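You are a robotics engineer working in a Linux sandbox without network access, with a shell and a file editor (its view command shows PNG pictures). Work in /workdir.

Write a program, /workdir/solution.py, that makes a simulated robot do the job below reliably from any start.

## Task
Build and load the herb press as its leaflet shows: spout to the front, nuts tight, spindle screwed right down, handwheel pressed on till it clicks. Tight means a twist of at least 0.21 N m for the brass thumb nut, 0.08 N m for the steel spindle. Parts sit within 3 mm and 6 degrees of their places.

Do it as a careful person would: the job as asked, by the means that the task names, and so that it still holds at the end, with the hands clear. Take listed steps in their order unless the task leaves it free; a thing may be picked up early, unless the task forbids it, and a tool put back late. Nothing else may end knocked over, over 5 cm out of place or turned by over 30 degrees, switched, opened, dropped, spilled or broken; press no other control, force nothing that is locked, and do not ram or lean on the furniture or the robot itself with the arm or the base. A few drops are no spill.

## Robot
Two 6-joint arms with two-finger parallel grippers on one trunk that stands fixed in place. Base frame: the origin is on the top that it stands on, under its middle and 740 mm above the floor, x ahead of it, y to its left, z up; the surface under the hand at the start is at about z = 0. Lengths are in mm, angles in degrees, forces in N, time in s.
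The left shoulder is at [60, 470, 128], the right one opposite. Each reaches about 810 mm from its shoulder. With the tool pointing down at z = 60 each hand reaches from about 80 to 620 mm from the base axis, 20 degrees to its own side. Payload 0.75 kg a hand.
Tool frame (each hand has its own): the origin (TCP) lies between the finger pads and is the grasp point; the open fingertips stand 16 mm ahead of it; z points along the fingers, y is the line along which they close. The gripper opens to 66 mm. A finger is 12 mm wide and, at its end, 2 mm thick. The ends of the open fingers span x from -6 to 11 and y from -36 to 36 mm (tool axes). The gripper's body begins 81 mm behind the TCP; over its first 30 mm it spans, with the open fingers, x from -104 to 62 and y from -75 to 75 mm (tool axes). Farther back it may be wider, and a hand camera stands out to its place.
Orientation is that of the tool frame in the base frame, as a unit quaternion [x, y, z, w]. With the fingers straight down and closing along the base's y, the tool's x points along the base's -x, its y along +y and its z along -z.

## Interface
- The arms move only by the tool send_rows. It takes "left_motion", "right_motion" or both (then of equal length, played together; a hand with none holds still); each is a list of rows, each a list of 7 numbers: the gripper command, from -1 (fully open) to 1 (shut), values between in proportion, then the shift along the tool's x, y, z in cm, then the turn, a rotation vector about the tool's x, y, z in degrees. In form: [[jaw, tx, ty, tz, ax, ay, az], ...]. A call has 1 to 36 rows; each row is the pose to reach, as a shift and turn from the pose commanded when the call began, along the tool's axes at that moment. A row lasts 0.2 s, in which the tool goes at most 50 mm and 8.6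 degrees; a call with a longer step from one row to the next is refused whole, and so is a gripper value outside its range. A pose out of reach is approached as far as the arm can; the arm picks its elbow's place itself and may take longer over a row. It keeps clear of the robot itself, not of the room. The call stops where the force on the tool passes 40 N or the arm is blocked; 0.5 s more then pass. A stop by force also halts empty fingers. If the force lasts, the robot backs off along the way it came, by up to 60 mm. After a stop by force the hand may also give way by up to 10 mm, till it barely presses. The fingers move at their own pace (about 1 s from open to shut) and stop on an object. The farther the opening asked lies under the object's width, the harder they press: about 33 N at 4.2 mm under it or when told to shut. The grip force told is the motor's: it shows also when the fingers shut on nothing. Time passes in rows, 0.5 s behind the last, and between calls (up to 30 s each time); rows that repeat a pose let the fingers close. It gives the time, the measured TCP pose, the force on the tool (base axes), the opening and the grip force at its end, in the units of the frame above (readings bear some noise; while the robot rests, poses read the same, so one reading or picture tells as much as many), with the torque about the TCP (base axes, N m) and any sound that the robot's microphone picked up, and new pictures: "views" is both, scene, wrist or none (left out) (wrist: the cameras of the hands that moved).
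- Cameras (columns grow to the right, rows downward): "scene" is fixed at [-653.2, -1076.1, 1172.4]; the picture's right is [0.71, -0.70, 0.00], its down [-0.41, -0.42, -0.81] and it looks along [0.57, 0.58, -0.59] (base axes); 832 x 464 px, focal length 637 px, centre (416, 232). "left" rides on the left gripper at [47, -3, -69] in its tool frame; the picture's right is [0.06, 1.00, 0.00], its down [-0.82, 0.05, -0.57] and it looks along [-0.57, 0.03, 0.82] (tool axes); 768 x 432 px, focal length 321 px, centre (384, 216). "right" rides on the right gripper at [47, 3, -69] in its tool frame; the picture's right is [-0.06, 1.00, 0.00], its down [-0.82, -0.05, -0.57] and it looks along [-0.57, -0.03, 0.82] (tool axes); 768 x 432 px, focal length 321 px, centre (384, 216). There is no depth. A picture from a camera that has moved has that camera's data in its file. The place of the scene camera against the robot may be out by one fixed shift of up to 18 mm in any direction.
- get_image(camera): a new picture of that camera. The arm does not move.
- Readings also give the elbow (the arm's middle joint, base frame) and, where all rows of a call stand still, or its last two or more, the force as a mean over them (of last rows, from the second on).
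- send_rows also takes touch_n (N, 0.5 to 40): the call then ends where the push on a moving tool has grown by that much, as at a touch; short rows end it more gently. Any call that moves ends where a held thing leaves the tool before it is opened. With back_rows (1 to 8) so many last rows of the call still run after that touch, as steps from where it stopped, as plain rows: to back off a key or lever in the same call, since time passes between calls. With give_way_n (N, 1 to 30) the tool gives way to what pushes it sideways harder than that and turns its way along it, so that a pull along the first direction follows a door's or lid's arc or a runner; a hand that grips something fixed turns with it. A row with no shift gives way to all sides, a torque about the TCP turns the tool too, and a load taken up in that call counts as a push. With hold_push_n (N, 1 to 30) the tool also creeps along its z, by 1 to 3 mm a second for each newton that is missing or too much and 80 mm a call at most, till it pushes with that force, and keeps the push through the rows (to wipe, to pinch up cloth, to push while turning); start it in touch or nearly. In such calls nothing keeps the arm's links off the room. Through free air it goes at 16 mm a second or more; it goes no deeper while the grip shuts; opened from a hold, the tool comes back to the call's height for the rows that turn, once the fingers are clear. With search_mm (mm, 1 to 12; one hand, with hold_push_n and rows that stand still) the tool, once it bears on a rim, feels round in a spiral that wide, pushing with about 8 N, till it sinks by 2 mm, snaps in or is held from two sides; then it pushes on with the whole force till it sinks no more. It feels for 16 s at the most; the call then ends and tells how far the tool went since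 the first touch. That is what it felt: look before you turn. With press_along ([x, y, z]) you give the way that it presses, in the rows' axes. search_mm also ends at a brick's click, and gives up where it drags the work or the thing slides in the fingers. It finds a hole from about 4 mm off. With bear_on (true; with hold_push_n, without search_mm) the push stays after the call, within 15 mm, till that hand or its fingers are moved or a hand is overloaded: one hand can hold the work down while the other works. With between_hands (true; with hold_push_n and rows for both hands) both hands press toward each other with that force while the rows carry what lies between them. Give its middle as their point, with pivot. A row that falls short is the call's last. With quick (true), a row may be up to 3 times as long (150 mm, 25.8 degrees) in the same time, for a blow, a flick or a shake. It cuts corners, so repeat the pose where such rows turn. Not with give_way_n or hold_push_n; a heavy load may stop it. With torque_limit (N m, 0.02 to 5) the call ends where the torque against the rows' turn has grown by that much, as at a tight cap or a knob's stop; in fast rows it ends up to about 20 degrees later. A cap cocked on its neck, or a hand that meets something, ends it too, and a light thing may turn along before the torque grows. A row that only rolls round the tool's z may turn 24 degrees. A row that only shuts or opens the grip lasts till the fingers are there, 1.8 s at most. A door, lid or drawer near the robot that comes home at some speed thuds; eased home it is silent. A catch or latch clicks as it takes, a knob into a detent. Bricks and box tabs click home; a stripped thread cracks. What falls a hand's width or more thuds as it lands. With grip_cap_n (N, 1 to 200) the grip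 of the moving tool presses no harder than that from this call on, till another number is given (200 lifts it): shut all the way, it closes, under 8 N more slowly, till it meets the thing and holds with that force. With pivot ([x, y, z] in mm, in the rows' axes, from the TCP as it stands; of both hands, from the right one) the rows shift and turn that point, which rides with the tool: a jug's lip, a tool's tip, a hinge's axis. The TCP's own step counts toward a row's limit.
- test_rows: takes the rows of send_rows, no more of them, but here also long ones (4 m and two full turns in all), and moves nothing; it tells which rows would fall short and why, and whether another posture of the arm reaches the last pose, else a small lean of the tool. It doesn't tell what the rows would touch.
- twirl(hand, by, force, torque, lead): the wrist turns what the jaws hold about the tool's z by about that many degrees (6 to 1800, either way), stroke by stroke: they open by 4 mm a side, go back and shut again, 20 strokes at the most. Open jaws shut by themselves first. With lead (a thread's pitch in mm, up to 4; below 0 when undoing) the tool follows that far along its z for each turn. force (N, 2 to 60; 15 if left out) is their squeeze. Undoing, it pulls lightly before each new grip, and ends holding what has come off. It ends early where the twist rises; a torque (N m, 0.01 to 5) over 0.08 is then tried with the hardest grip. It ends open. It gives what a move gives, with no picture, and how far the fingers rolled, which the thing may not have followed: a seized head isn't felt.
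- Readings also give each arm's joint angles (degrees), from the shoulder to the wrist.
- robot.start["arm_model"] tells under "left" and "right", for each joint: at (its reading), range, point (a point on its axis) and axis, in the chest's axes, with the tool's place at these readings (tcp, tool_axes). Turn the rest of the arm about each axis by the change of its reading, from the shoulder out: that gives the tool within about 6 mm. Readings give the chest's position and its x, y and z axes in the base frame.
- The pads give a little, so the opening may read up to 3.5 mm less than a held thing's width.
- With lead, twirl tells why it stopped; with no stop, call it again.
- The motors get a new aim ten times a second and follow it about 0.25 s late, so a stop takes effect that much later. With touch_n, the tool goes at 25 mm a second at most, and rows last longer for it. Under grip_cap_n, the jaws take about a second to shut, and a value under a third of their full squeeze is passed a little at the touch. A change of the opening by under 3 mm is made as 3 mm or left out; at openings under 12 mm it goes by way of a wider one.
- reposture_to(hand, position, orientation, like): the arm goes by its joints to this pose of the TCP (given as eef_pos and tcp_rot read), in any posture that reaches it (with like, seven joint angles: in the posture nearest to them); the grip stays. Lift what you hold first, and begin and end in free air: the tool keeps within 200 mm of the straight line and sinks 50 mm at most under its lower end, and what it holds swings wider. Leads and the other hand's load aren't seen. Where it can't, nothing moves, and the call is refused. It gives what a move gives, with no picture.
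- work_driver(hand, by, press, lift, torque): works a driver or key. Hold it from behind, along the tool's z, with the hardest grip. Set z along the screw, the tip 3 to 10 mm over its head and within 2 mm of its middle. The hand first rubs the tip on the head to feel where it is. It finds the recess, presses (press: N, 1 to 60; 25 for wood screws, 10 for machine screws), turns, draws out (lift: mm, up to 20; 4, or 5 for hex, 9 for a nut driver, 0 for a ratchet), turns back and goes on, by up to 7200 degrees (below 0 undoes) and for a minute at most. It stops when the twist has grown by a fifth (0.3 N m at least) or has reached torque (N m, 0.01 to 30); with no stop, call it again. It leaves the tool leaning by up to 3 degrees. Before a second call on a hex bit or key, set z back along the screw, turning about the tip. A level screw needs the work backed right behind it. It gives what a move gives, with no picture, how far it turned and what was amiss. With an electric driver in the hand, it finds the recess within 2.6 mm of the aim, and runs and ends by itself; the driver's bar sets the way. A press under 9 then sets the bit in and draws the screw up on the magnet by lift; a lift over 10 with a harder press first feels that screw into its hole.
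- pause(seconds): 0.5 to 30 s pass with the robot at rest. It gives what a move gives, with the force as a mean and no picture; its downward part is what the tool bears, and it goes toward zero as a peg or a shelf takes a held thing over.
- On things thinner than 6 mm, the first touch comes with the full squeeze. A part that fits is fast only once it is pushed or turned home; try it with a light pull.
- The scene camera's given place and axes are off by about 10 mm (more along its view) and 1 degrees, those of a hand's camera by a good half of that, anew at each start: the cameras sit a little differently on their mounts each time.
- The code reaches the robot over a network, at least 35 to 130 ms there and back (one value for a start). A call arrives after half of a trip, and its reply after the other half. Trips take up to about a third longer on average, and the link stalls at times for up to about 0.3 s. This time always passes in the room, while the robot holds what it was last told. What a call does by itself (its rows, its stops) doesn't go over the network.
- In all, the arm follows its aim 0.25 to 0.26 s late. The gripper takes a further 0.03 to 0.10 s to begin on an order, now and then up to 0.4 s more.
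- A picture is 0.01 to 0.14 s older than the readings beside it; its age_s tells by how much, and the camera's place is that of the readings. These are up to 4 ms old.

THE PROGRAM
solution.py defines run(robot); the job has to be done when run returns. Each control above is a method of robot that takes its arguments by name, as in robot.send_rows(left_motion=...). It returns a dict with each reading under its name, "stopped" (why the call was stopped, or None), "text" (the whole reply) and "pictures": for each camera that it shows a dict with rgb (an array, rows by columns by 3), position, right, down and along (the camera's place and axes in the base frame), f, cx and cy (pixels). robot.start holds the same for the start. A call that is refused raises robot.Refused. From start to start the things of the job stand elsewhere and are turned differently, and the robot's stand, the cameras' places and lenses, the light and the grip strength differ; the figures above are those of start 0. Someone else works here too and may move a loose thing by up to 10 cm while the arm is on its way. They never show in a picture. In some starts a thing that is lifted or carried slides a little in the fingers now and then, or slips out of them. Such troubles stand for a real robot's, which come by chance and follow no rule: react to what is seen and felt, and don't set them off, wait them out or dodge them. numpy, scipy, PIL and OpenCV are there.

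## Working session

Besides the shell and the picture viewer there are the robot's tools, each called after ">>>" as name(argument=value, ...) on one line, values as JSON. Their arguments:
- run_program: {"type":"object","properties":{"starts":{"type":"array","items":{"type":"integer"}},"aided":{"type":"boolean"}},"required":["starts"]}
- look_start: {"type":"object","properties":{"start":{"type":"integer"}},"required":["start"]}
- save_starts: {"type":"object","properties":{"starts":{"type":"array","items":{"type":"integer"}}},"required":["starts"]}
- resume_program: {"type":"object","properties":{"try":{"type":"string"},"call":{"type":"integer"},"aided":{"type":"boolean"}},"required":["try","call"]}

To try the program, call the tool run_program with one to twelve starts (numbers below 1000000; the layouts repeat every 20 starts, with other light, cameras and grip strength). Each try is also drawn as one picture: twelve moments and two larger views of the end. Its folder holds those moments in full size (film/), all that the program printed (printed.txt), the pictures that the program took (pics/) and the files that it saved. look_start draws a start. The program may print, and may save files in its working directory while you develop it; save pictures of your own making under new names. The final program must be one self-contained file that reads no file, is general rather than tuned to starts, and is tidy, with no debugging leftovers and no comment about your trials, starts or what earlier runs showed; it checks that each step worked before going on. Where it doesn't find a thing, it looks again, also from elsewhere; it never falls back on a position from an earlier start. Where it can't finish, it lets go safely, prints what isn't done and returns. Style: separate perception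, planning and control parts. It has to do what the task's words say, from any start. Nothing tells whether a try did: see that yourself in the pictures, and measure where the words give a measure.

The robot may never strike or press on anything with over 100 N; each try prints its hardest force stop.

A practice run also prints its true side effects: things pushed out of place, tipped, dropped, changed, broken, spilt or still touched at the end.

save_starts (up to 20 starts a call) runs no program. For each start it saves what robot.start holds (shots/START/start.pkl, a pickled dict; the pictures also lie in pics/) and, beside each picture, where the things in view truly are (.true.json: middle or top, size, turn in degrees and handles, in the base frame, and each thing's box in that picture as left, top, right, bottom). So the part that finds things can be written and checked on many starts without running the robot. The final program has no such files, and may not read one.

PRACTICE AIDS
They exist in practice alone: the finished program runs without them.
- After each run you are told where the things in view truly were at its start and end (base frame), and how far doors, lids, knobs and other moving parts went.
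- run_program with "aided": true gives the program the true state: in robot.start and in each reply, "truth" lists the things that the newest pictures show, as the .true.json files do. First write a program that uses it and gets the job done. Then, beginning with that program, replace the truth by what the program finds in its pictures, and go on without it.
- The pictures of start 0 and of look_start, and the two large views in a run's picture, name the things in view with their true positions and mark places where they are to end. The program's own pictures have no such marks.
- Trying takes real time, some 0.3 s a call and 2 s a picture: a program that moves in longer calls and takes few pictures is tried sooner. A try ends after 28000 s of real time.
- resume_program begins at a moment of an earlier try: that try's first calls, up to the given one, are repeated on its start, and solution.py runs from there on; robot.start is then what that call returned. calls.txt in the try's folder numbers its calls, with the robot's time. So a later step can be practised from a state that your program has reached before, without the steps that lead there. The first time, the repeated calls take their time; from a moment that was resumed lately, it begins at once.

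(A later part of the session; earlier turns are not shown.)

View /workdir/pics/a.png

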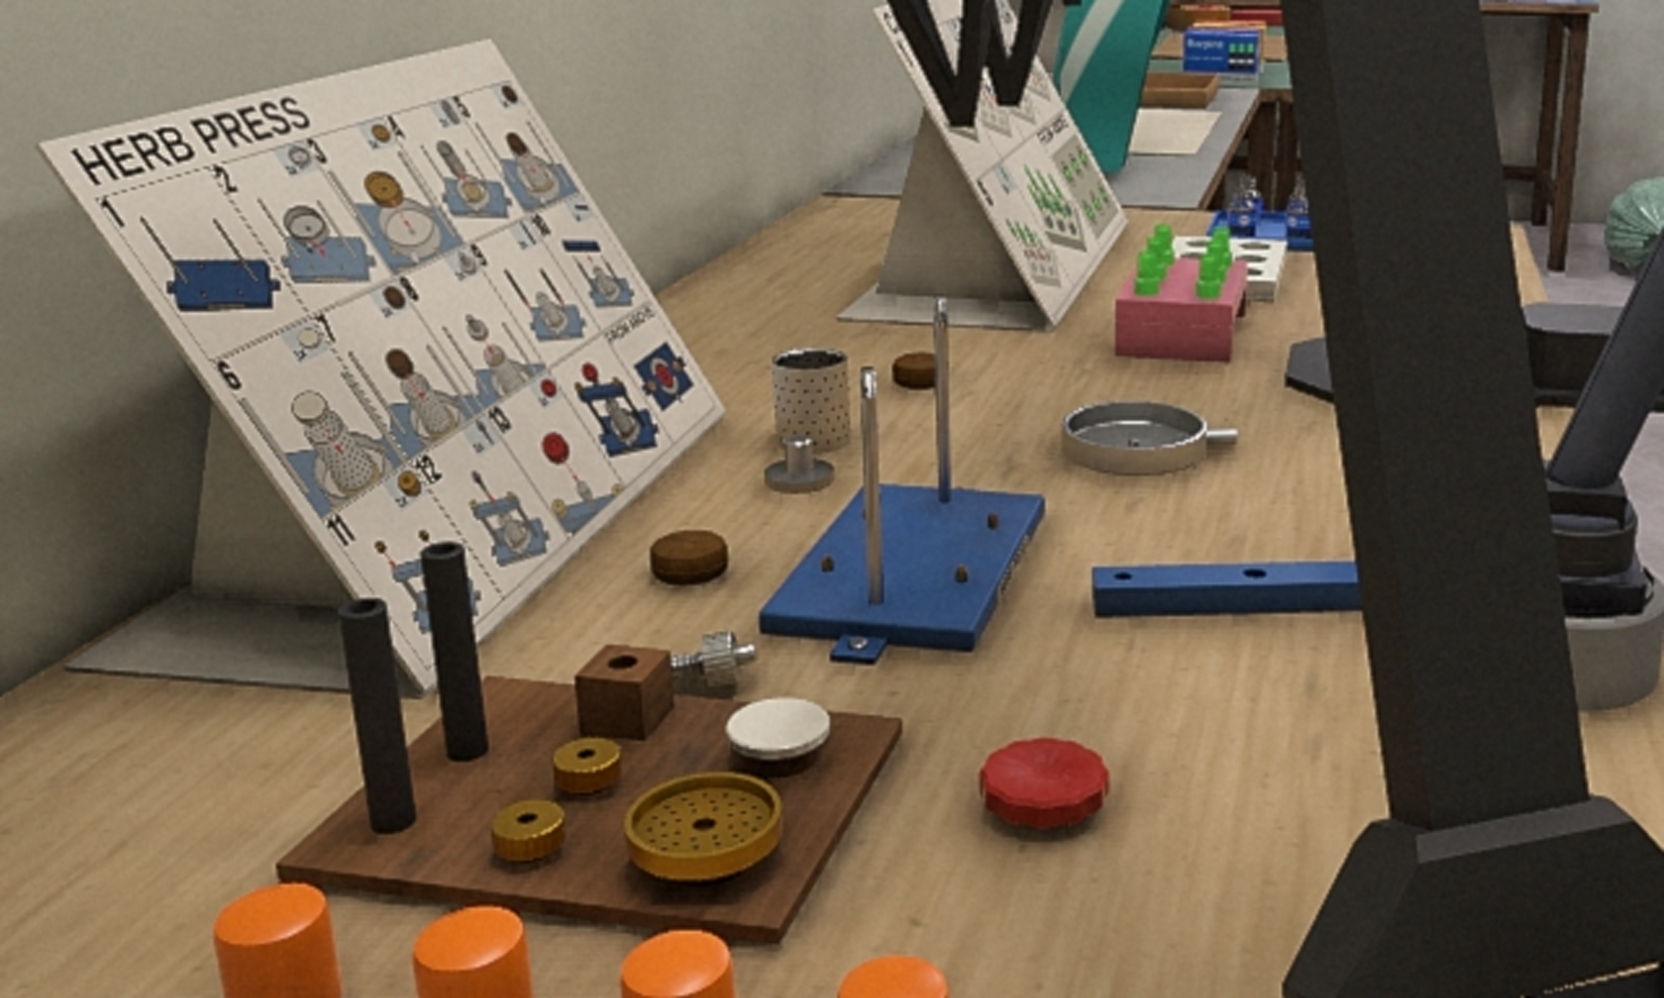

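View /workdir/pics/sheet_scene_1.png

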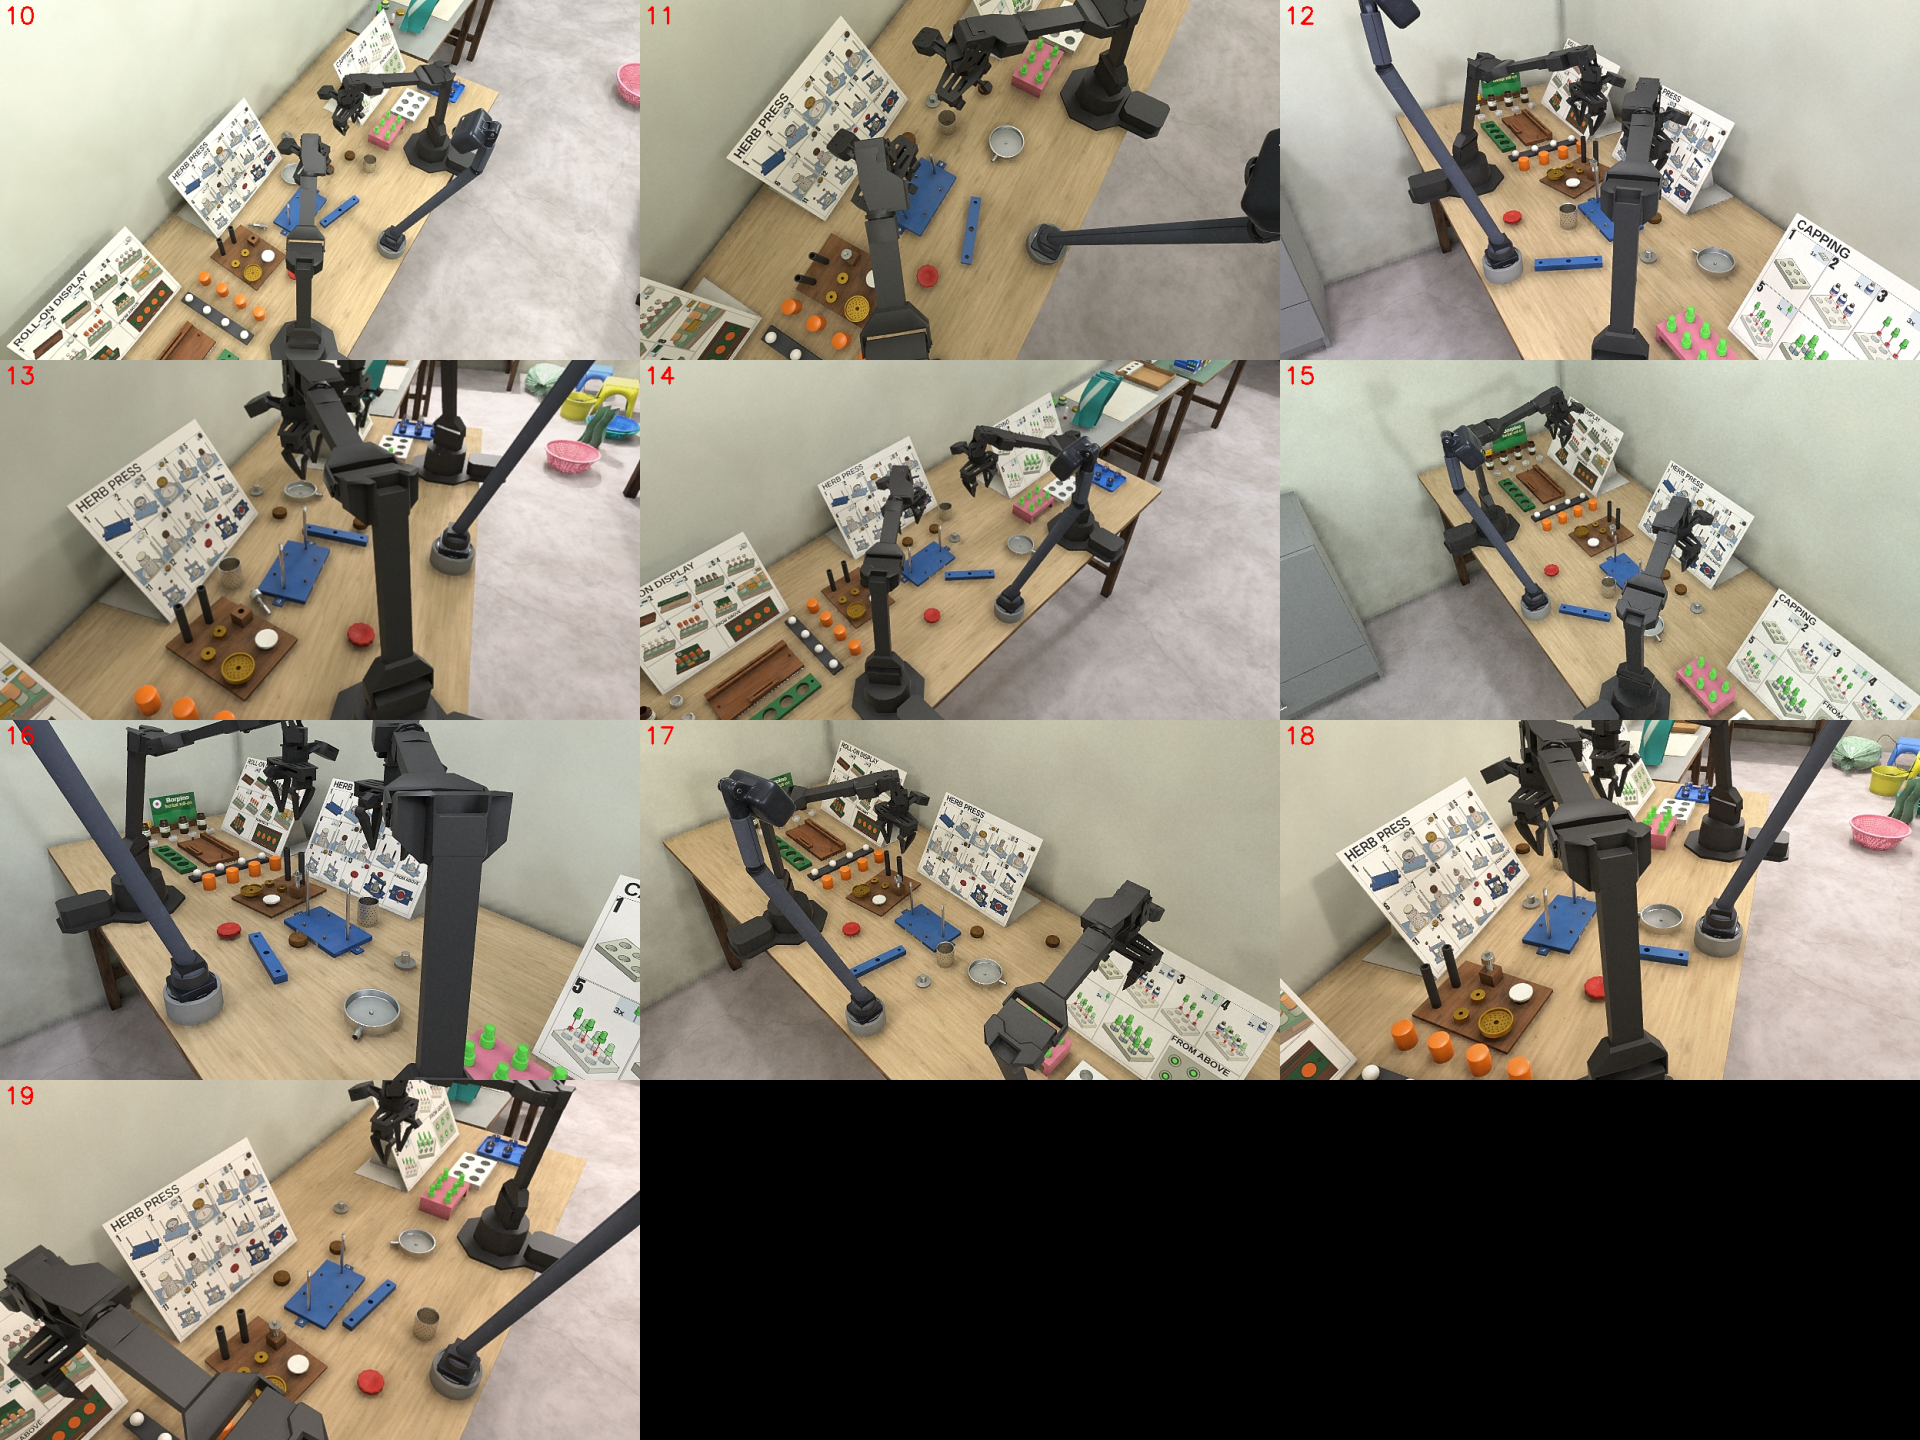

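```bash
mkdir -p /workdir/dev; cd /workdir; cat > dev/lib0.py <<'E'
import numpy as np, pickle
from scipy.spatial.transform import Rotation as Rot
def pose(r,h): return np.array(r[h+'_eef_pos'],float), Rot.from_quat(r[h+'_tcp_rot']).as_matrix()
DOWN=np.array([[-1,0,0],[0,1,0],[0,0,-1.]])
def ori(yaw=0,pitch=0,roll=0):
    return Rot.from_euler('z',yaw,degrees=True).as_matrix()@Rot.from_euler('y',-pitch,degrees=True).as_matrix()@Rot.from_euler('x',roll,degrees=True).as_matrix()@DOWN
class Arm:
    def __init__(s,robot,h):
        s.robot=robot; s.h=h; s.r=robot.start; s.p,s.R=pose(s.r,h); s.jaw=-1
    def rows(s,p,R,step=40,dang=8,hold=0):
        d=s.R.T@(np.array(p,float)-s.p); rv=Rot.from_matrix(s.R.T@R).as_rotvec(degrees=True)
        n=int(max(1,np.ceil(np.linalg.norm(d)/step),np.ceil(np.linalg.norm(rv)/dang)))
        rows=[[s.jaw,*(d*k/n/10),*(rv*k/n)] for k in range(1,n+1)]
        return [[float(x) for x in r] for r in rows+[rows[-1]]*hold]
    def go(s,p,R=None,step=40,dang=8,hold=0,**kw):
        R=s.R if R is None else R
        s.r=s.robot.send_rows(**{s.h+'_motion':s.rows(p,R,step,dang,hold)},**kw)
        s.p=np.array(p,float); s.R=R
        q,Q=pose(s.r,s.h)
        print(s.h,'cmd',np.round(s.p,1),'err',np.round(q-s.p,1),'rot',np.round(Rot.from_matrix(Q@R.T).as_rotvec(degrees=True),1),'F',s.r[s.h+'_force'],s.r['stopped'],'t',s.r['clock'])
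        return s.r
E
cat dev/lib0.py > solution.py; cat >> solution.py <<'E'
def run(robot):
    L=Arm(robot,'left'); R=Arm(robot,'right')
    print([x for x in dir(robot) if not x.startswith('_')])
    r=R.go([300,-300,280],ori())
    print(r['text']); print(r.keys())
    for y in (200,100,0):
        for x,z,pt in ((490,290,20),(470,190,20)):
            r=L.go([x,y,z],ori(0,pt),views='wrist',hold=2)
    print(r['text'])
    print(robot.test_rows(left_motion=[[-1,0,0,-30,0,0,0]]))
    r=robot.get_image(camera='left'); print(r['text'],r.keys())
    r=L.go([400,200,300],ori())
E
```

```text
(no output)
```

>>> run_program(starts=[0], aided=true)

```text
start 0: the program ran to its end; ended at 14 s after 10 calls; force stops 0; side effects: none; picture: runs/003_start0/film.png
truly, at the start (base frame, mm): drip pan middle [142.0, -177.0, 10.0], turned -128.0 degrees; brass sieve middle [348.0, 334.0, 27.0], turned -92.0 degrees; perforated cylinder middle [261.0, -24.0, 30.0], turned 30.0 degrees; herb bag middle [474.0, 65.0, 10.0], turned 128.0 degrees; white divider middle [346.0, 254.0, 25.0], turned -92.0 degrees; herb bag middle [475.0, -361.0, 10.0], turned -87.0 degrees; steel ram middle [305.0, -103.0, 15.0], turned 4.0 degrees; black pillar middle [485.0, 330.0, 59.0], turned -92.0 degrees; black pillar middle [483.0, 273.0, 59.0], turned -92.0 degrees; blue crossbeam middle [406.0, -154.0, 9.0], turned -103.0 degrees; brass thumb nut middle [420.0, 339.0, 18.0], turned -92.0 degrees; brass thumb nut middle [419.0, 289.0, 18.0], turned -92.0 degrees; steel spindle middle [425.0, 234.0, 47.0], turned -92.0 degrees; red handwheel middle [176.0, 199.0, 9.0], turned 58.0 degrees; green sprayer middle [280.0, -405.0, 46.0], turned -59.0 degrees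; wooden parts board middle [409.0, 287.0, 20.0], turned -92.0 degrees
truly, at the end (base frame, mm): drip pan middle [142.0, -177.0, 10.0], turned -128.0 degrees; brass sieve middle [348.0, 334.0, 27.0], turned -92.0 degrees; perforated cylinder middle [261.0, -24.0, 30.0], turned 30.0 degrees; herb bag middle [474.0, 65.0, 10.0], turned 128.0 degrees; white divider middle [346.0, 254.0, 25.0], turned -92.0 degrees; herb bag middle [475.0, -361.0, 10.0], turned -87.0 degrees; steel ram middle [305.0, -103.0, 15.0], turned 4.0 degrees; black pillar middle [485.0, 330.0, 59.0], turned -92.0 degrees; black pillar middle [483.0, 273.0, 59.0], turned -92.0 degrees; blue crossbeam middle [406.0, -154.0, 9.0], turned -103.0 degrees; brass thumb nut middle [420.0, 339.0, 18.0], turned -92.0 degrees; brass thumb nut middle [419.0, 289.0, 18.0], turned -92.0 degrees; steel spindle middle [425.0, 234.0, 47.0], turned -92.0 degrees; red handwheel middle [176.0, 199.0, 9.0], turned 58.0 degrees; wooden parts board middle [409.0, 287.0, 20.0], turned -92.0 degrees; green sprayer middle [280.0, -405.0, 46.0], turned -59.0 degrees
 with the tool turned by [-20.0, -21.0, -7.0] degrees about the base axes)', 'truth': [{'name': 'drip pan', 'centre': [142.0, -177.0, 10.0], 'size': [98.0, 119.0, 20.0], 'yaw': -128.0, 'tilt': 0, 'foot_top_z': [0.0, 20.0]}, {'name': 'brass sieve', 'centre': [348.0, 334.0, 27.0], 'size': [60.0, 60.0, 10.0], 'yaw': -92.0, 'tilt': 0, 'foot_top_z': [22.0, 32.0]}, {'name': 'perforated cylinder', 'centre': [261.0, -24.0, 30.0], 'size': [51.0, 51.0, 60.0], 'yaw': 30.0, 'tilt': 0, 'foot_top_z': [0.0, 60.0]}, {'name': 'herb bag', 'centre': [474.0, 65.0, 10.0], 'size': [44.0, 44.0, 20.0], 'yaw': 128.0, 'tilt': 0, 'foot_top_z': [0.0, 20.0]}, {'name': 'white divider',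 'centre': [346.0, 254.0, 25.0], 'size': [44.0, 44.0, 6.0], 'yaw': -92.0, 'tilt': 0, 'foot_top_z': [22.0, 28.0]}, {'name': 'herb bag', 'centre': [475.0, -361.0, 10.0], 'size': [44.0, 44.0, 20.0], 'yaw': -87.0, 'tilt': 0, 'foot_top_z': [0.0, 20.0]}, {'name': 'steel ram', 'centre': [305.0, -103.0, 15.0], 'size': [45.0, 45.0, 30.0], 'yaw': 4.0, 'tilt': 0, 'foot_top_z': [0.0, 30.0]}, {'name': 'black pillar', 'centre': [485.0, 330.0, 59.0], 'size': [18.0, 18.0, 98.0], 'yaw': -92.0, 'tilt': 0, 'foot_top_z': [10.0, 108.0]}, {'name': 'black pillar', 'centre': [483.0, 273.0, 59.0], 'size': [18.0, 18.0, 98.0], 'yaw': -92.0, 'tilt': 0, 'foot_top_z': [10.0, 108.0]}, {'name': 'blue crossbeam', 'centre': [406.0, -154.0, 9.0], 'size': [176.0, 28.0, 18.0], 'yaw': -103.0, 'tilt': 0, 'foot_top_z': [0.0, 18.0]}, {'name': 'brass thumb nut', 'centre': [420.0, 339.0, 18.0], 'size': [28.0, 28.0, 15.0], 'yaw': -92.0, 'tilt': 0, 'foot_top_z': [10.0, 25.0]}, {'name': 'brass thumb nut', 'centre': [419.0, 289.0, 18.0], 'size': [28.0, 28.0, 15.0], 'yaw': -92.0, 'tilt': 0, 'foot_top_z': [10.0, 25.0]}, {'name': 'steel spindle', 'centre': [425.0, 234.0, 47.0], 'size': [26.0, 26.0, 75.0], 'yaw': -92.0, 'tilt': 0, 'foot_top_z': [10.0, 85.0]}, {'name': 'red handwheel', 'centre': [176.0, 199.0, 9.0], 'size': [55.0, 55.0, 18.0], 'yaw': 58.0, 'tilt': 0, 'foot_top_z': [0.0, 18.0]}, {'name': 'press leaflet', 'centre': [631.0, 86.0, 133.0], 'size': [420.0, 193.0, 265.0], 'yaw': -90.0, 'tilt': 0, 'foot_top_z': [0.0, 265.0]}, {'name': 'green sprayer', 'centre': [280.0, -405.0, 46.0], 'size': [20.0, 20.0, 72.0], 'yaw': -59.0, 'tilt': 0, 'foot_top_z': [10.0, 82.0]}], 'pictures': {}}
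taken dict_keys(['stopped', 'text', 'taken', 'truth', 'pictures'])
left cmd [400. 200. 300.] err [ -9.3  63.5 -70.3] rot [-0.2  0.3  0.3] F [2.7, -1.4, 0.2] None t 14.4
```

```bash
cd /workdir/runs/003_start0; ls . pics film; cat calls.txt | cut -c1-300; cut -c1-600 printed.txt
```

```text
.:
calls.txt
film
film.png
pics
printed.txt
solution.py

film:
00_0s.png
01_0s.png
02_6s.png
03_6s.png
04_6s.png
05_6s.png
06_12s.png
07_12s.png
08_12s.png
09_12s.png
10_14s.png
11_14s.png

pics:
000_left.json
000_left.png
000_right.json
000_right.png
000_scene.json
000_scene.png
002_left.json
002_left.png
003_left.json
003_left.png
005_left.json
005_left.png
006_left.json
006_left.png
007_left.json
007_left.png
008_left.json
008_left.png
011_left.json
011_left.png
1 1.6 s send_rows
2 4.1 s send_rows
3 5.7 s send_rows
4 7.3 s send_rows
5 9.1 s send_rows
6 10.5 s send_rows
7 12.3 s send_rows
8 12.5 s test_rows
9 12.6 s get_image
10 14.4 s send_rows
['Refused', 'start']
right cmd [ 300. -300.  280.] err [ 1.3  0.  -1.4] rot [-0.3  0.3 -0.2] F [1.1, 1.7, 1.7] None t 1.6
clock: 1.6
left_eef_pos: [272.1, 94.5, 275.6]
left_tcp_rot: [0.003, 1.0, 0.006, -0.004]
left_force: [-0.2, 1.1, -1.5]
left_moment: [-0.03, -0.03, 0.05]
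left_finger_gap: 65.9
left_grip_force: 0.0
left_joint angles: [60.5, 17.0, 0.0, 58.0, 0.2, 105.9, 60.2]
left_elbow: [131.0, 344.0, 398.0]
right_eef_pos: [301.3, -300.0, 278.6]
right_tcp_rot: [0.002, 1.0, -0.003, -0.003]
right_force: [1.1, 1.7, 1.7]
right_moment: [-0.02, -0.01, -0.01]
right_finger_gap: 65.9
right_grip_force: 0.1
right_joint angles: [35.2, -11.2, 0.0, 92.7, 0.0, 99.0, 35.4]
right_elbow: [59.8, -470.0, 434.0]
right joints allow a turn about the tool's z of: [140.0, -210.0]
chest position: [0.1, -0.1, 128.0]
chest axes: [[1.0, 0.0, 0.0], [0.0, 1.0, 0.0], [0.0, 0.0, 1.0]]
dict_keys(['stopped', 'text', 'clock', 'left_eef_pos', 'left_tcp_rot', 'left_force', 'left_moment', 'left_finger_gap', 'left_grip_force', 'left_joint angles', 'left_elbow', 'right_eef_pos', 'right_tcp_rot', 'right_force', 'right_moment', 'right_finger_gap', 'right_grip_force', 'right_joint angles', 'right_elbow', "right joints allow a turn about the tool's z of", 'chest position', 'chest axes', 'truth', 'pictures'])
left cmd [490. 200. 290.] err [0.7 1.4 0.5] rot [-0.4  1.   0.1] F [-3.1, 1.9, -2.5] None t 4.1
left cmd [470. 200. 190.] err [ 1.7  1.7 -8.2] rot [0.2 1.5 0.3] F [3.4, -2.6, 2.4] None t 5.7
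left cmd [490. 100. 290.] err [ -4.2  17.3 -12.5] rot [-0.5  0.4  0.1] F [-2.5, 2.1, -0.6] None t 7.3
left cmd [470. 100. 190.] err [ -1.2  14.  -26.9] rot [0.7 1.5 0.2] F [3.7, -4.6, 1.2] None t 9.1
left cmd [490.   0. 290.] err [-12.3  65.8 -65.2] rot [-0.5  0.4  0.3] F [-2.2, 1.6, -0.7] None t 10.5
left cmd [470.   0. 190.] err [-10.5  66.1 -78.6] rot [0.9 1.4 0.2] F [3.5, -4.5, 0.0] None t 12.3
clock: 12.3
left_eef_pos: [459.5, 66.1, 111.4]
left_tcp_rot: [0.0, 0.987, 0.008, 0.162]
left_force: [3.5, -4.5, 0.0]
left_mean force: [3.73, -4.41, -0.17]
left_moment: [0.04, 0.08, 0.01]
left_finger_gap: 65.9
left_grip_force: 0.0
left_joint angles: [50.5, 37.3, 0.0, 58.5, -15.4, 73.4, 53.5]
left_elbow: [206.1, 293.0, 331.2]
right_eef_pos: [300.1, -300.7, 278.5]
right_tcp_rot: [0.002, 1.0, -0.002, -0.004]
right_force: [2.1, 1.1, 1.5]
right_mean force: [1.55, 0.86, 0.58]
right_moment: [-0.04, 0.0, -0.01]
right_finger_gap: 65.9
right_grip_force: 0.0
right_joint angles: [35.1, -11.5, 0.0, 93.0, 0.1, 98.9, 35.3]
right_elbow: [59.0, -470.9, 434.1]
left joints allow a turn about the tool's z of: [220.0, -120.0]
chest position: [0.1, -0.1, 128.0]
chest axes: [[1.0, 0.0, 0.0], [0.0, 1.0, 0.0], [0.0, 0.0, 1.0]]
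{'stopped': None, 'text': 'left hand would fall short: row 1 (row 1: the arm is stretched; short by 106.0 mm and 0.0 degrees; no clear posture reaches the last pose from here; it does with the tool turned by [-20.0, -21.0, -7.0] degrees about the base axes)', 'left hand would fall short': 'row 1 (row 1: the arm is stretched; short by 106.0 mm and 0.0 degrees; no clear posture reaches the last pose from here; it does with the tool turned by [-20.0, -21.0, -7.0] degrees about the base axes)', 'truth': [{'name': 'drip pan', 'centre': [142.0, -177.0, 10.0], 'size': [98.0, 119.0, 20.0], 'yaw': -128
taken dict_keys(['stopped', 'text', 'taken', 'truth', 'pictures'])
left cmd [400. 200. 300.] err [ -9.3  63.5 -70.3] rot [-0.2  0.3  0.3] F [2.7, -1.4, 0.2] None t 14.4
```

View /workdir/runs/003_start0/film.png

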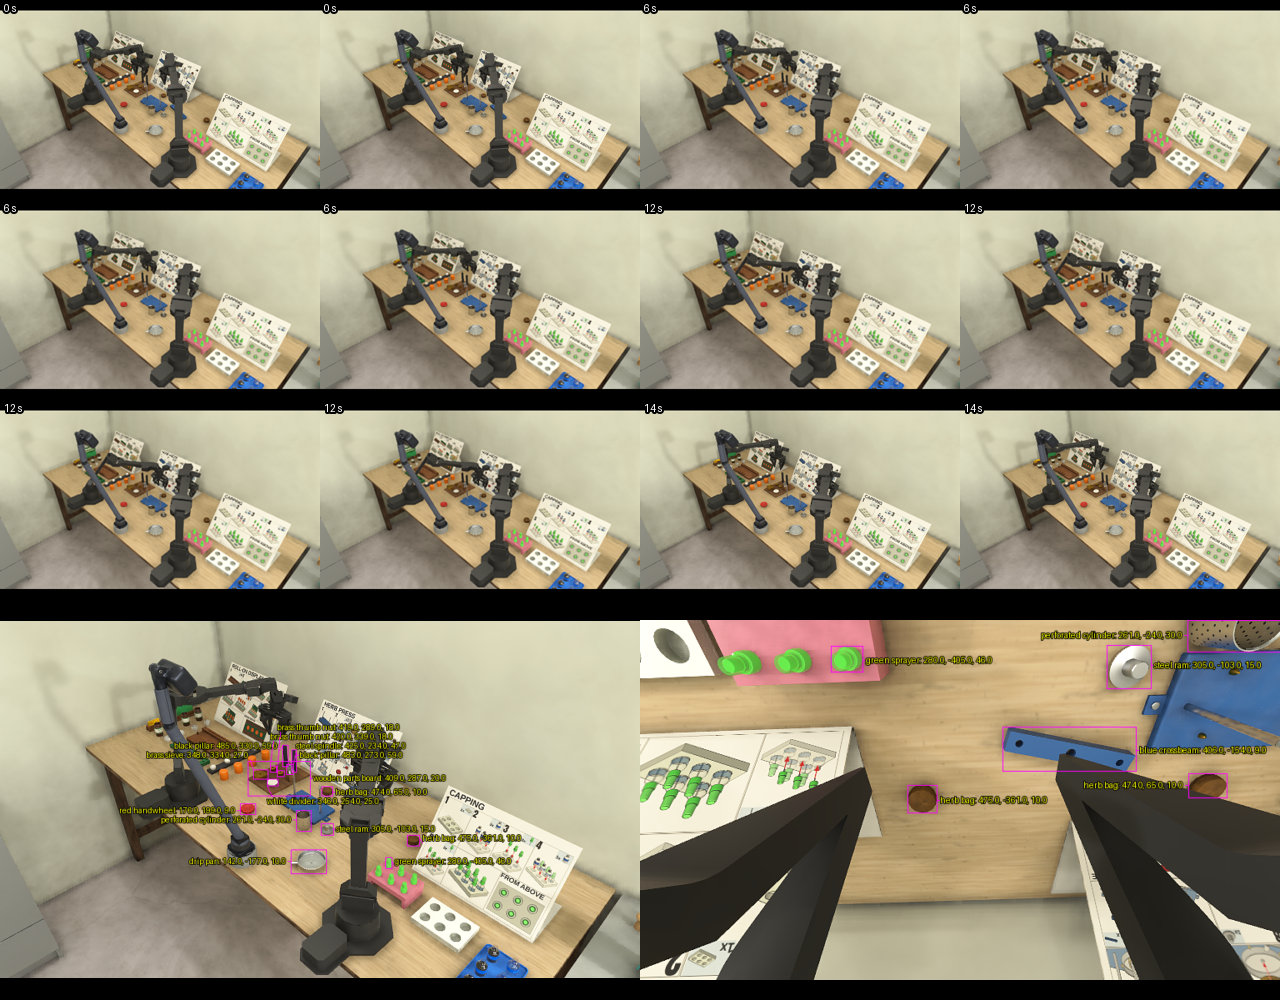

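```bash
cd /workdir; python3 -c "
import cv2,numpy as np
ims=[cv2.imread(f'runs/003_start0/pics/{n}_left.png')[::-1,::-1] for n in ['002','003','005','006','007','008']]
cv2.imwrite('pics/a.png',cv2.resize(np.vstack([np.hstack(ims[i*2:i*2+2]) for i in range(3)]),None,fx=1.25,fy=1.25,interpolation=cv2.INTER_CUBIC))
"
```

```text
(no output)
```

View /workdir/pics/a.png

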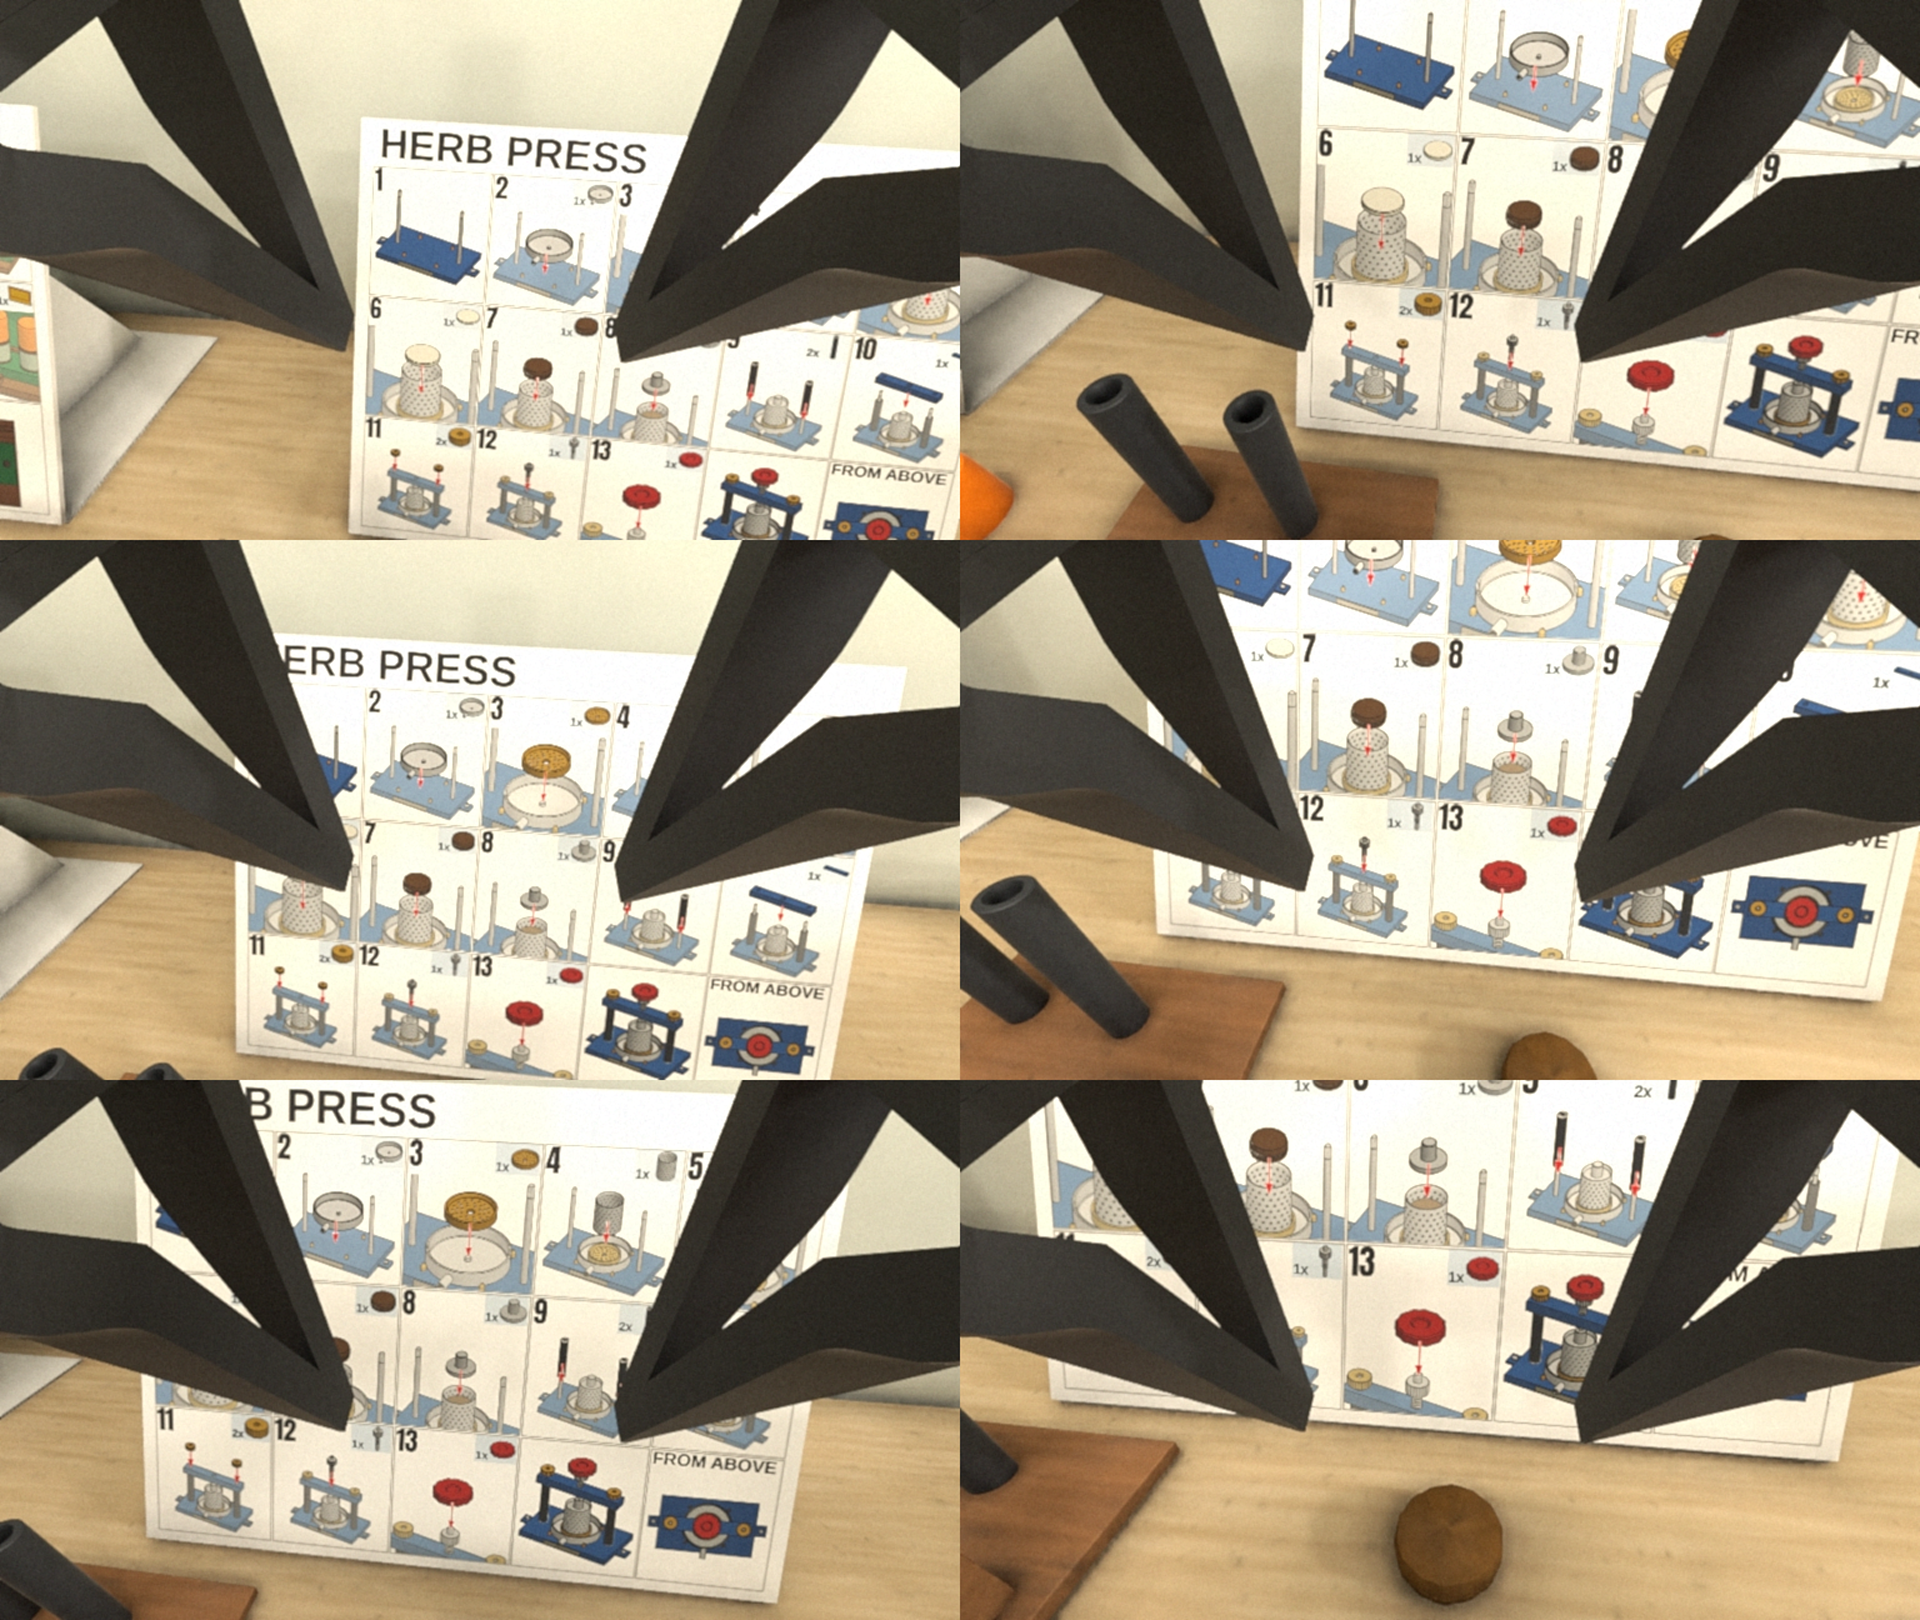

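```bash
cd /workdir
pip list 2>/dev/null | head -50; cat > dev/basepos.py <<'E'
import cv2,numpy as np,pickle,json
tiles=[]
for s in range(20):
    d=pickle.load(open(f'shots/{s}/start.pkl','rb'))
    p=d['pictures']['scene']
    X,Y=np.meshgrid(np.arange(700,0,-2.),np.arange(560,-560,-2.),indexing='ij')
    P=np.stack([X,Y,np.full_like(X,10)],-1)-p['position']
    z=P@p['along'];u=p['cx']+p['f']*(P@p['right'])/z;v=p['cy']+p['f']*(P@p['down'])/z
    im=cv2.remap(p['rgb'][:,:,::-1],u.astype('f4'),v.astype('f4'),cv2.INTER_LINEAR)
    for sy in(470,-470):
        for r in (564,606): cv2.circle(im,(int((560-sy)/2),int((700-60)/2)),r//2,(0,255,255),1)
    cv2.putText(im,str(s),(5,30),0,1,(0,0,255),2)
    tiles.append(im[:,40:-40])
cv2.imwrite('pics/a.png',np.vstack([np.hstack(tiles[i*4:i*4+4]) for i in range(5)]))
E
python3 dev/basepos.py
```

```text
(no output)
```

View /workdir/pics/a.png

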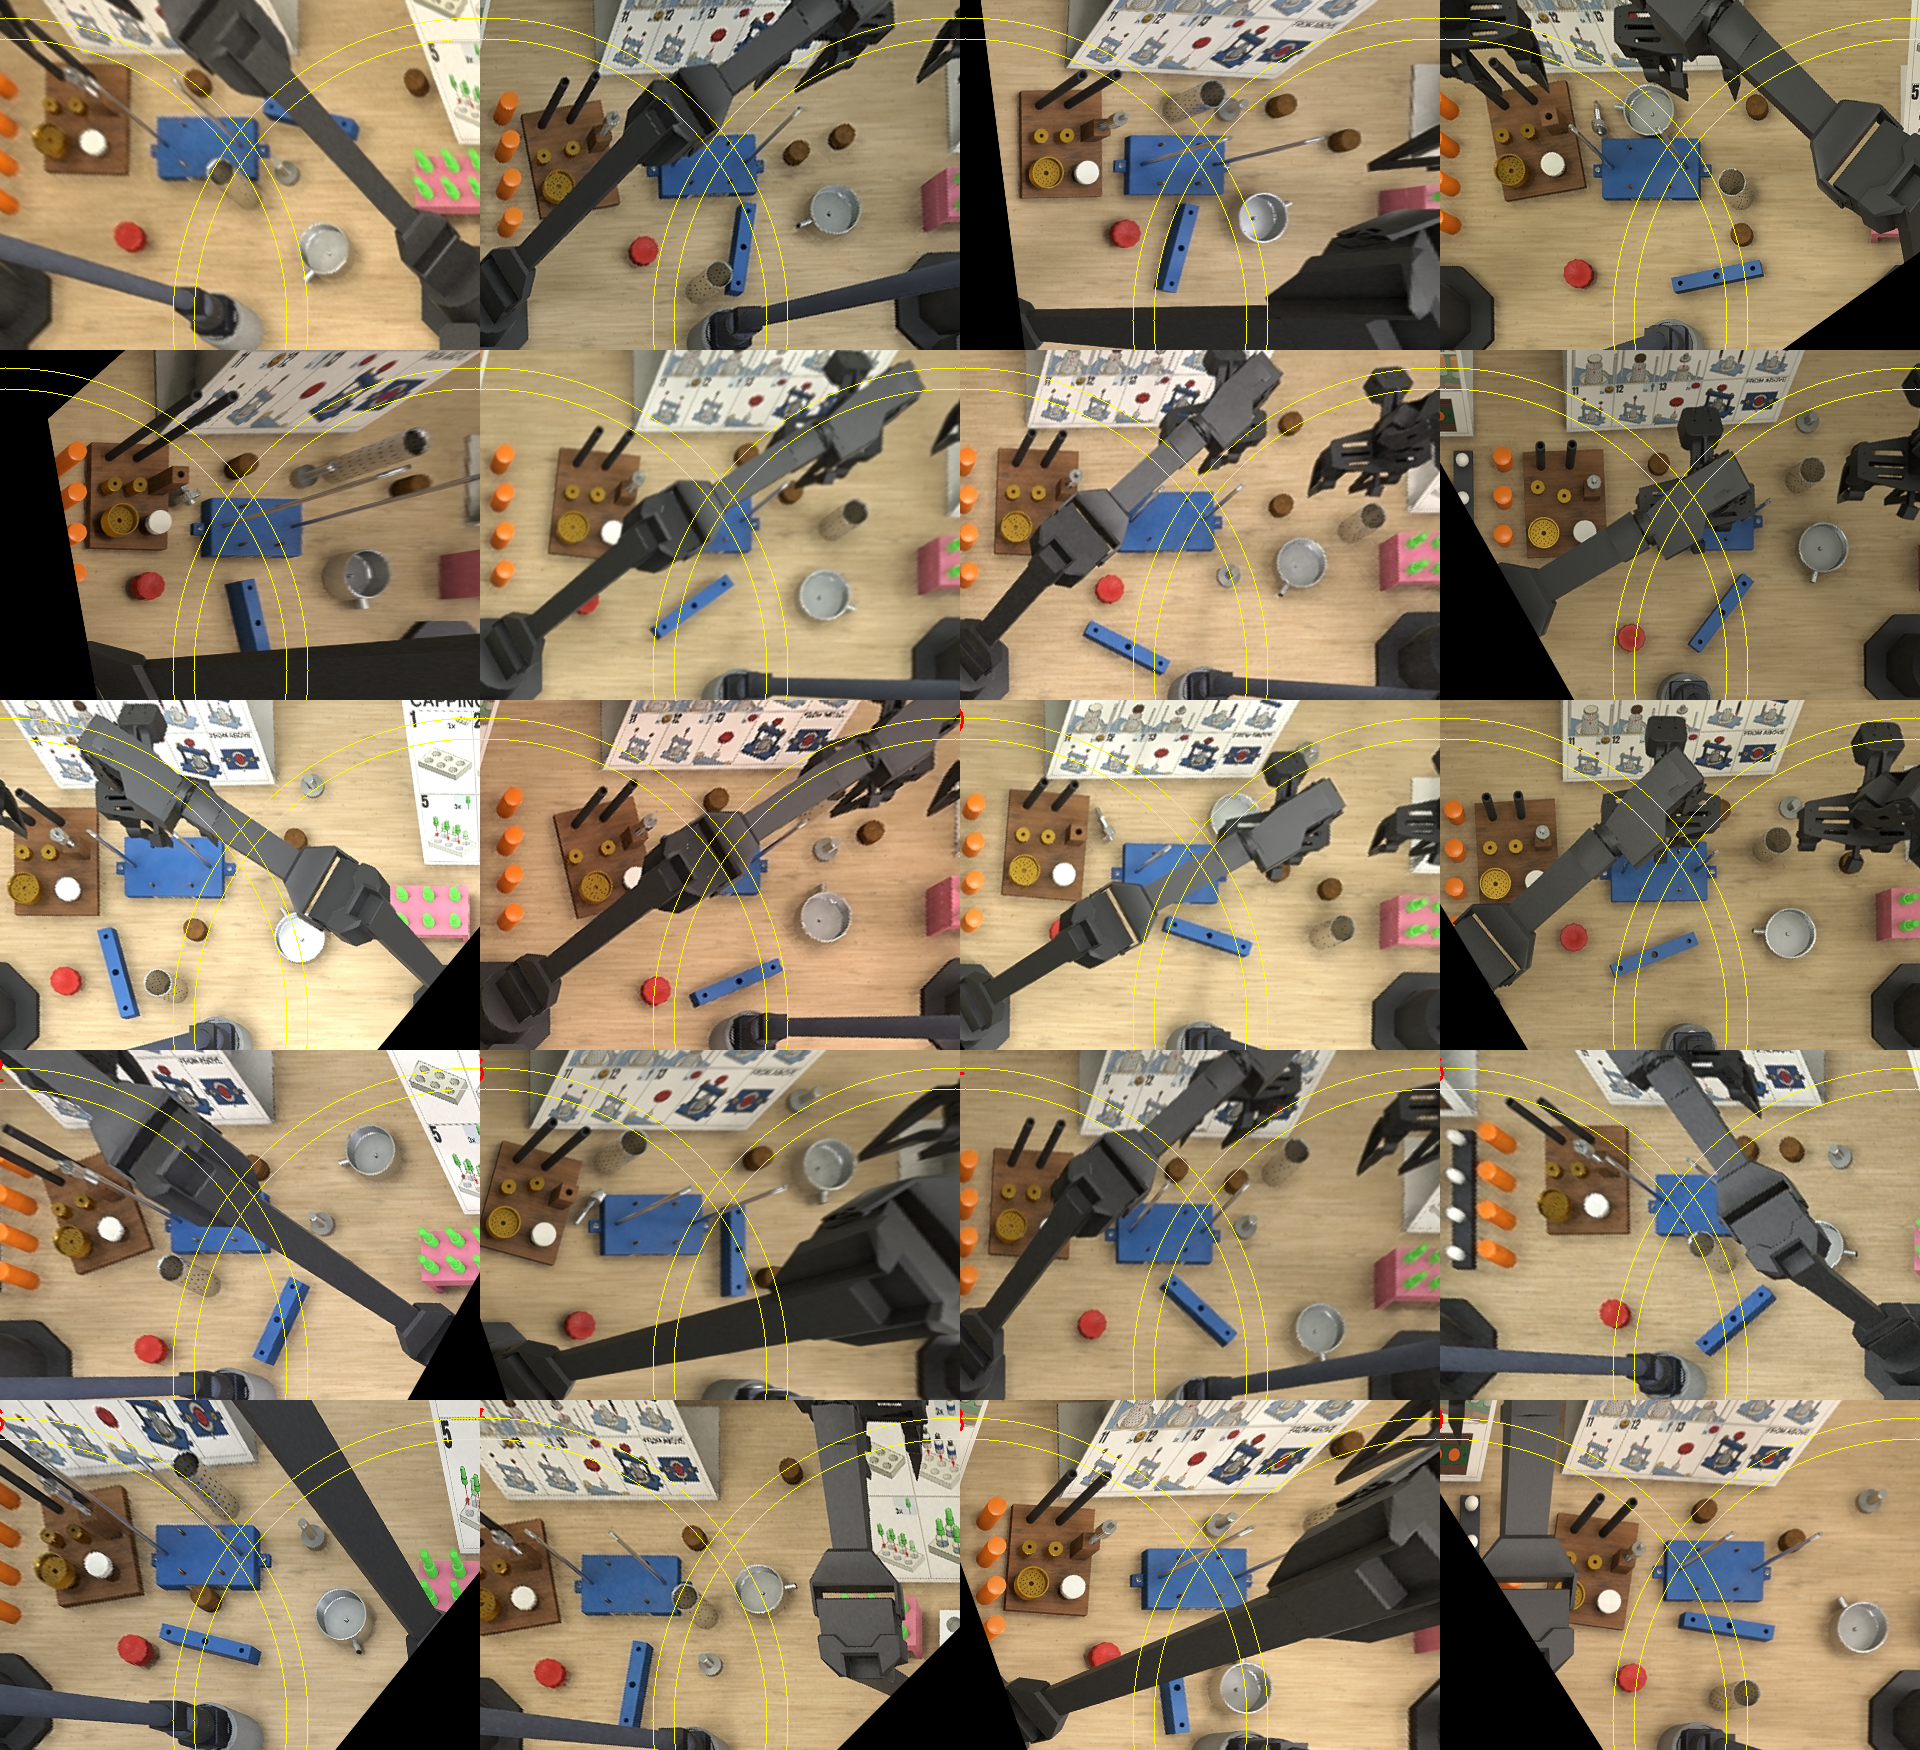

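```bash
cd /workdir; cat > dev/kin.py <<'E'
import numpy as np
from scipy.spatial.transform import Rotation as Rot
def rx(a): c,s=np.cos(a),np.sin(a); return np.array([[1,0,0],[0,c,-s],[0,s,c]])
def ry(a): c,s=np.cos(a),np.sin(a); return np.array([[c,0,s],[0,1,0],[-s,0,c]])
def rz(a): c,s=np.cos(a),np.sin(a); return np.array([[c,-s,0],[s,c,0],[0,0,1]])
SH={'left':np.array([60,470,128.]),'right':np.array([60,-470,128.])}
def reachable(h,p,R,m=598):
    return np.linalg.norm(np.array(p)-200*R[:,2]-SH[h])<m
def fk_model(m,q):
    R=np.eye(3);t=np.zeros(3);pts=[];axs=[]
    for i in range(7):
        a=np.array(m['axis'][i]);p=np.array(m['point'][i])
        if i==2: continue
        a=a/np.linalg.norm(a)
        pts.append(R@p+t+[0,0,128]);axs.append(R@a)
        Q=Rot.from_rotvec(a*np.radians(q[i]-m['at'][i])).as_matrix()
        t=t+R@(p-Q@p);R=R@Q
    return R@np.array(m['tcp'])+t+[0,0,128],R@np.array(m['tool_axes']).T,np.array(pts),np.array(axs)
E
cat dev/lib0.py dev/kin.py > solution.py; cat >> solution.py <<'E'
LOG=[]
def rec(tag,A,r):
    r=dict(r); r.pop('truth',None); LOG.append((tag,A.h,A.p.copy(),A.R.copy(),r))
def run(robot):
    L=Arm(robot,'left'); R=Arm(robot,'right')
    R.go([300,-300,300],ori())
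    # gripper shape from the scene camera
    for yaw in (0,-45,-90,-135,-180,90):
        if yaw==90: L.go([330,470,200],ori(-45))
        r=L.go([330,470,200],ori(yaw),views='scene',hold=1); rec('shape',L,r)
    L.go([330,470,200],ori(0))
    L.go([350,100,230],ori(-30))
    for j in (-1,-.75,-.5,-.25,0,.25,.5,.75,1):
        L.jaw=j; r=L.go([300,230,200],ori(-90,10),hold=4,views='wrist'); rec('jaw',L,r); print(j,r['left_finger_gap'],r['left_grip_force'])
    L.jaw=-1
    # small moves
    p0=np.array([330,60,200.]); Q=ori(-45)
    L.go(p0,Q)
    for ax in range(3):
        for d in (0,1,2,3,4,6,8,6,4,2,0,-2,-4,-6,-8,-4,0):
            p=p0.copy();p[ax]+=d
            r=L.go(p,Q); rec('small',L,r)
    pickle.dump(LOG,open('log.pkl','wb'))
E
```

```text
(no output)
```

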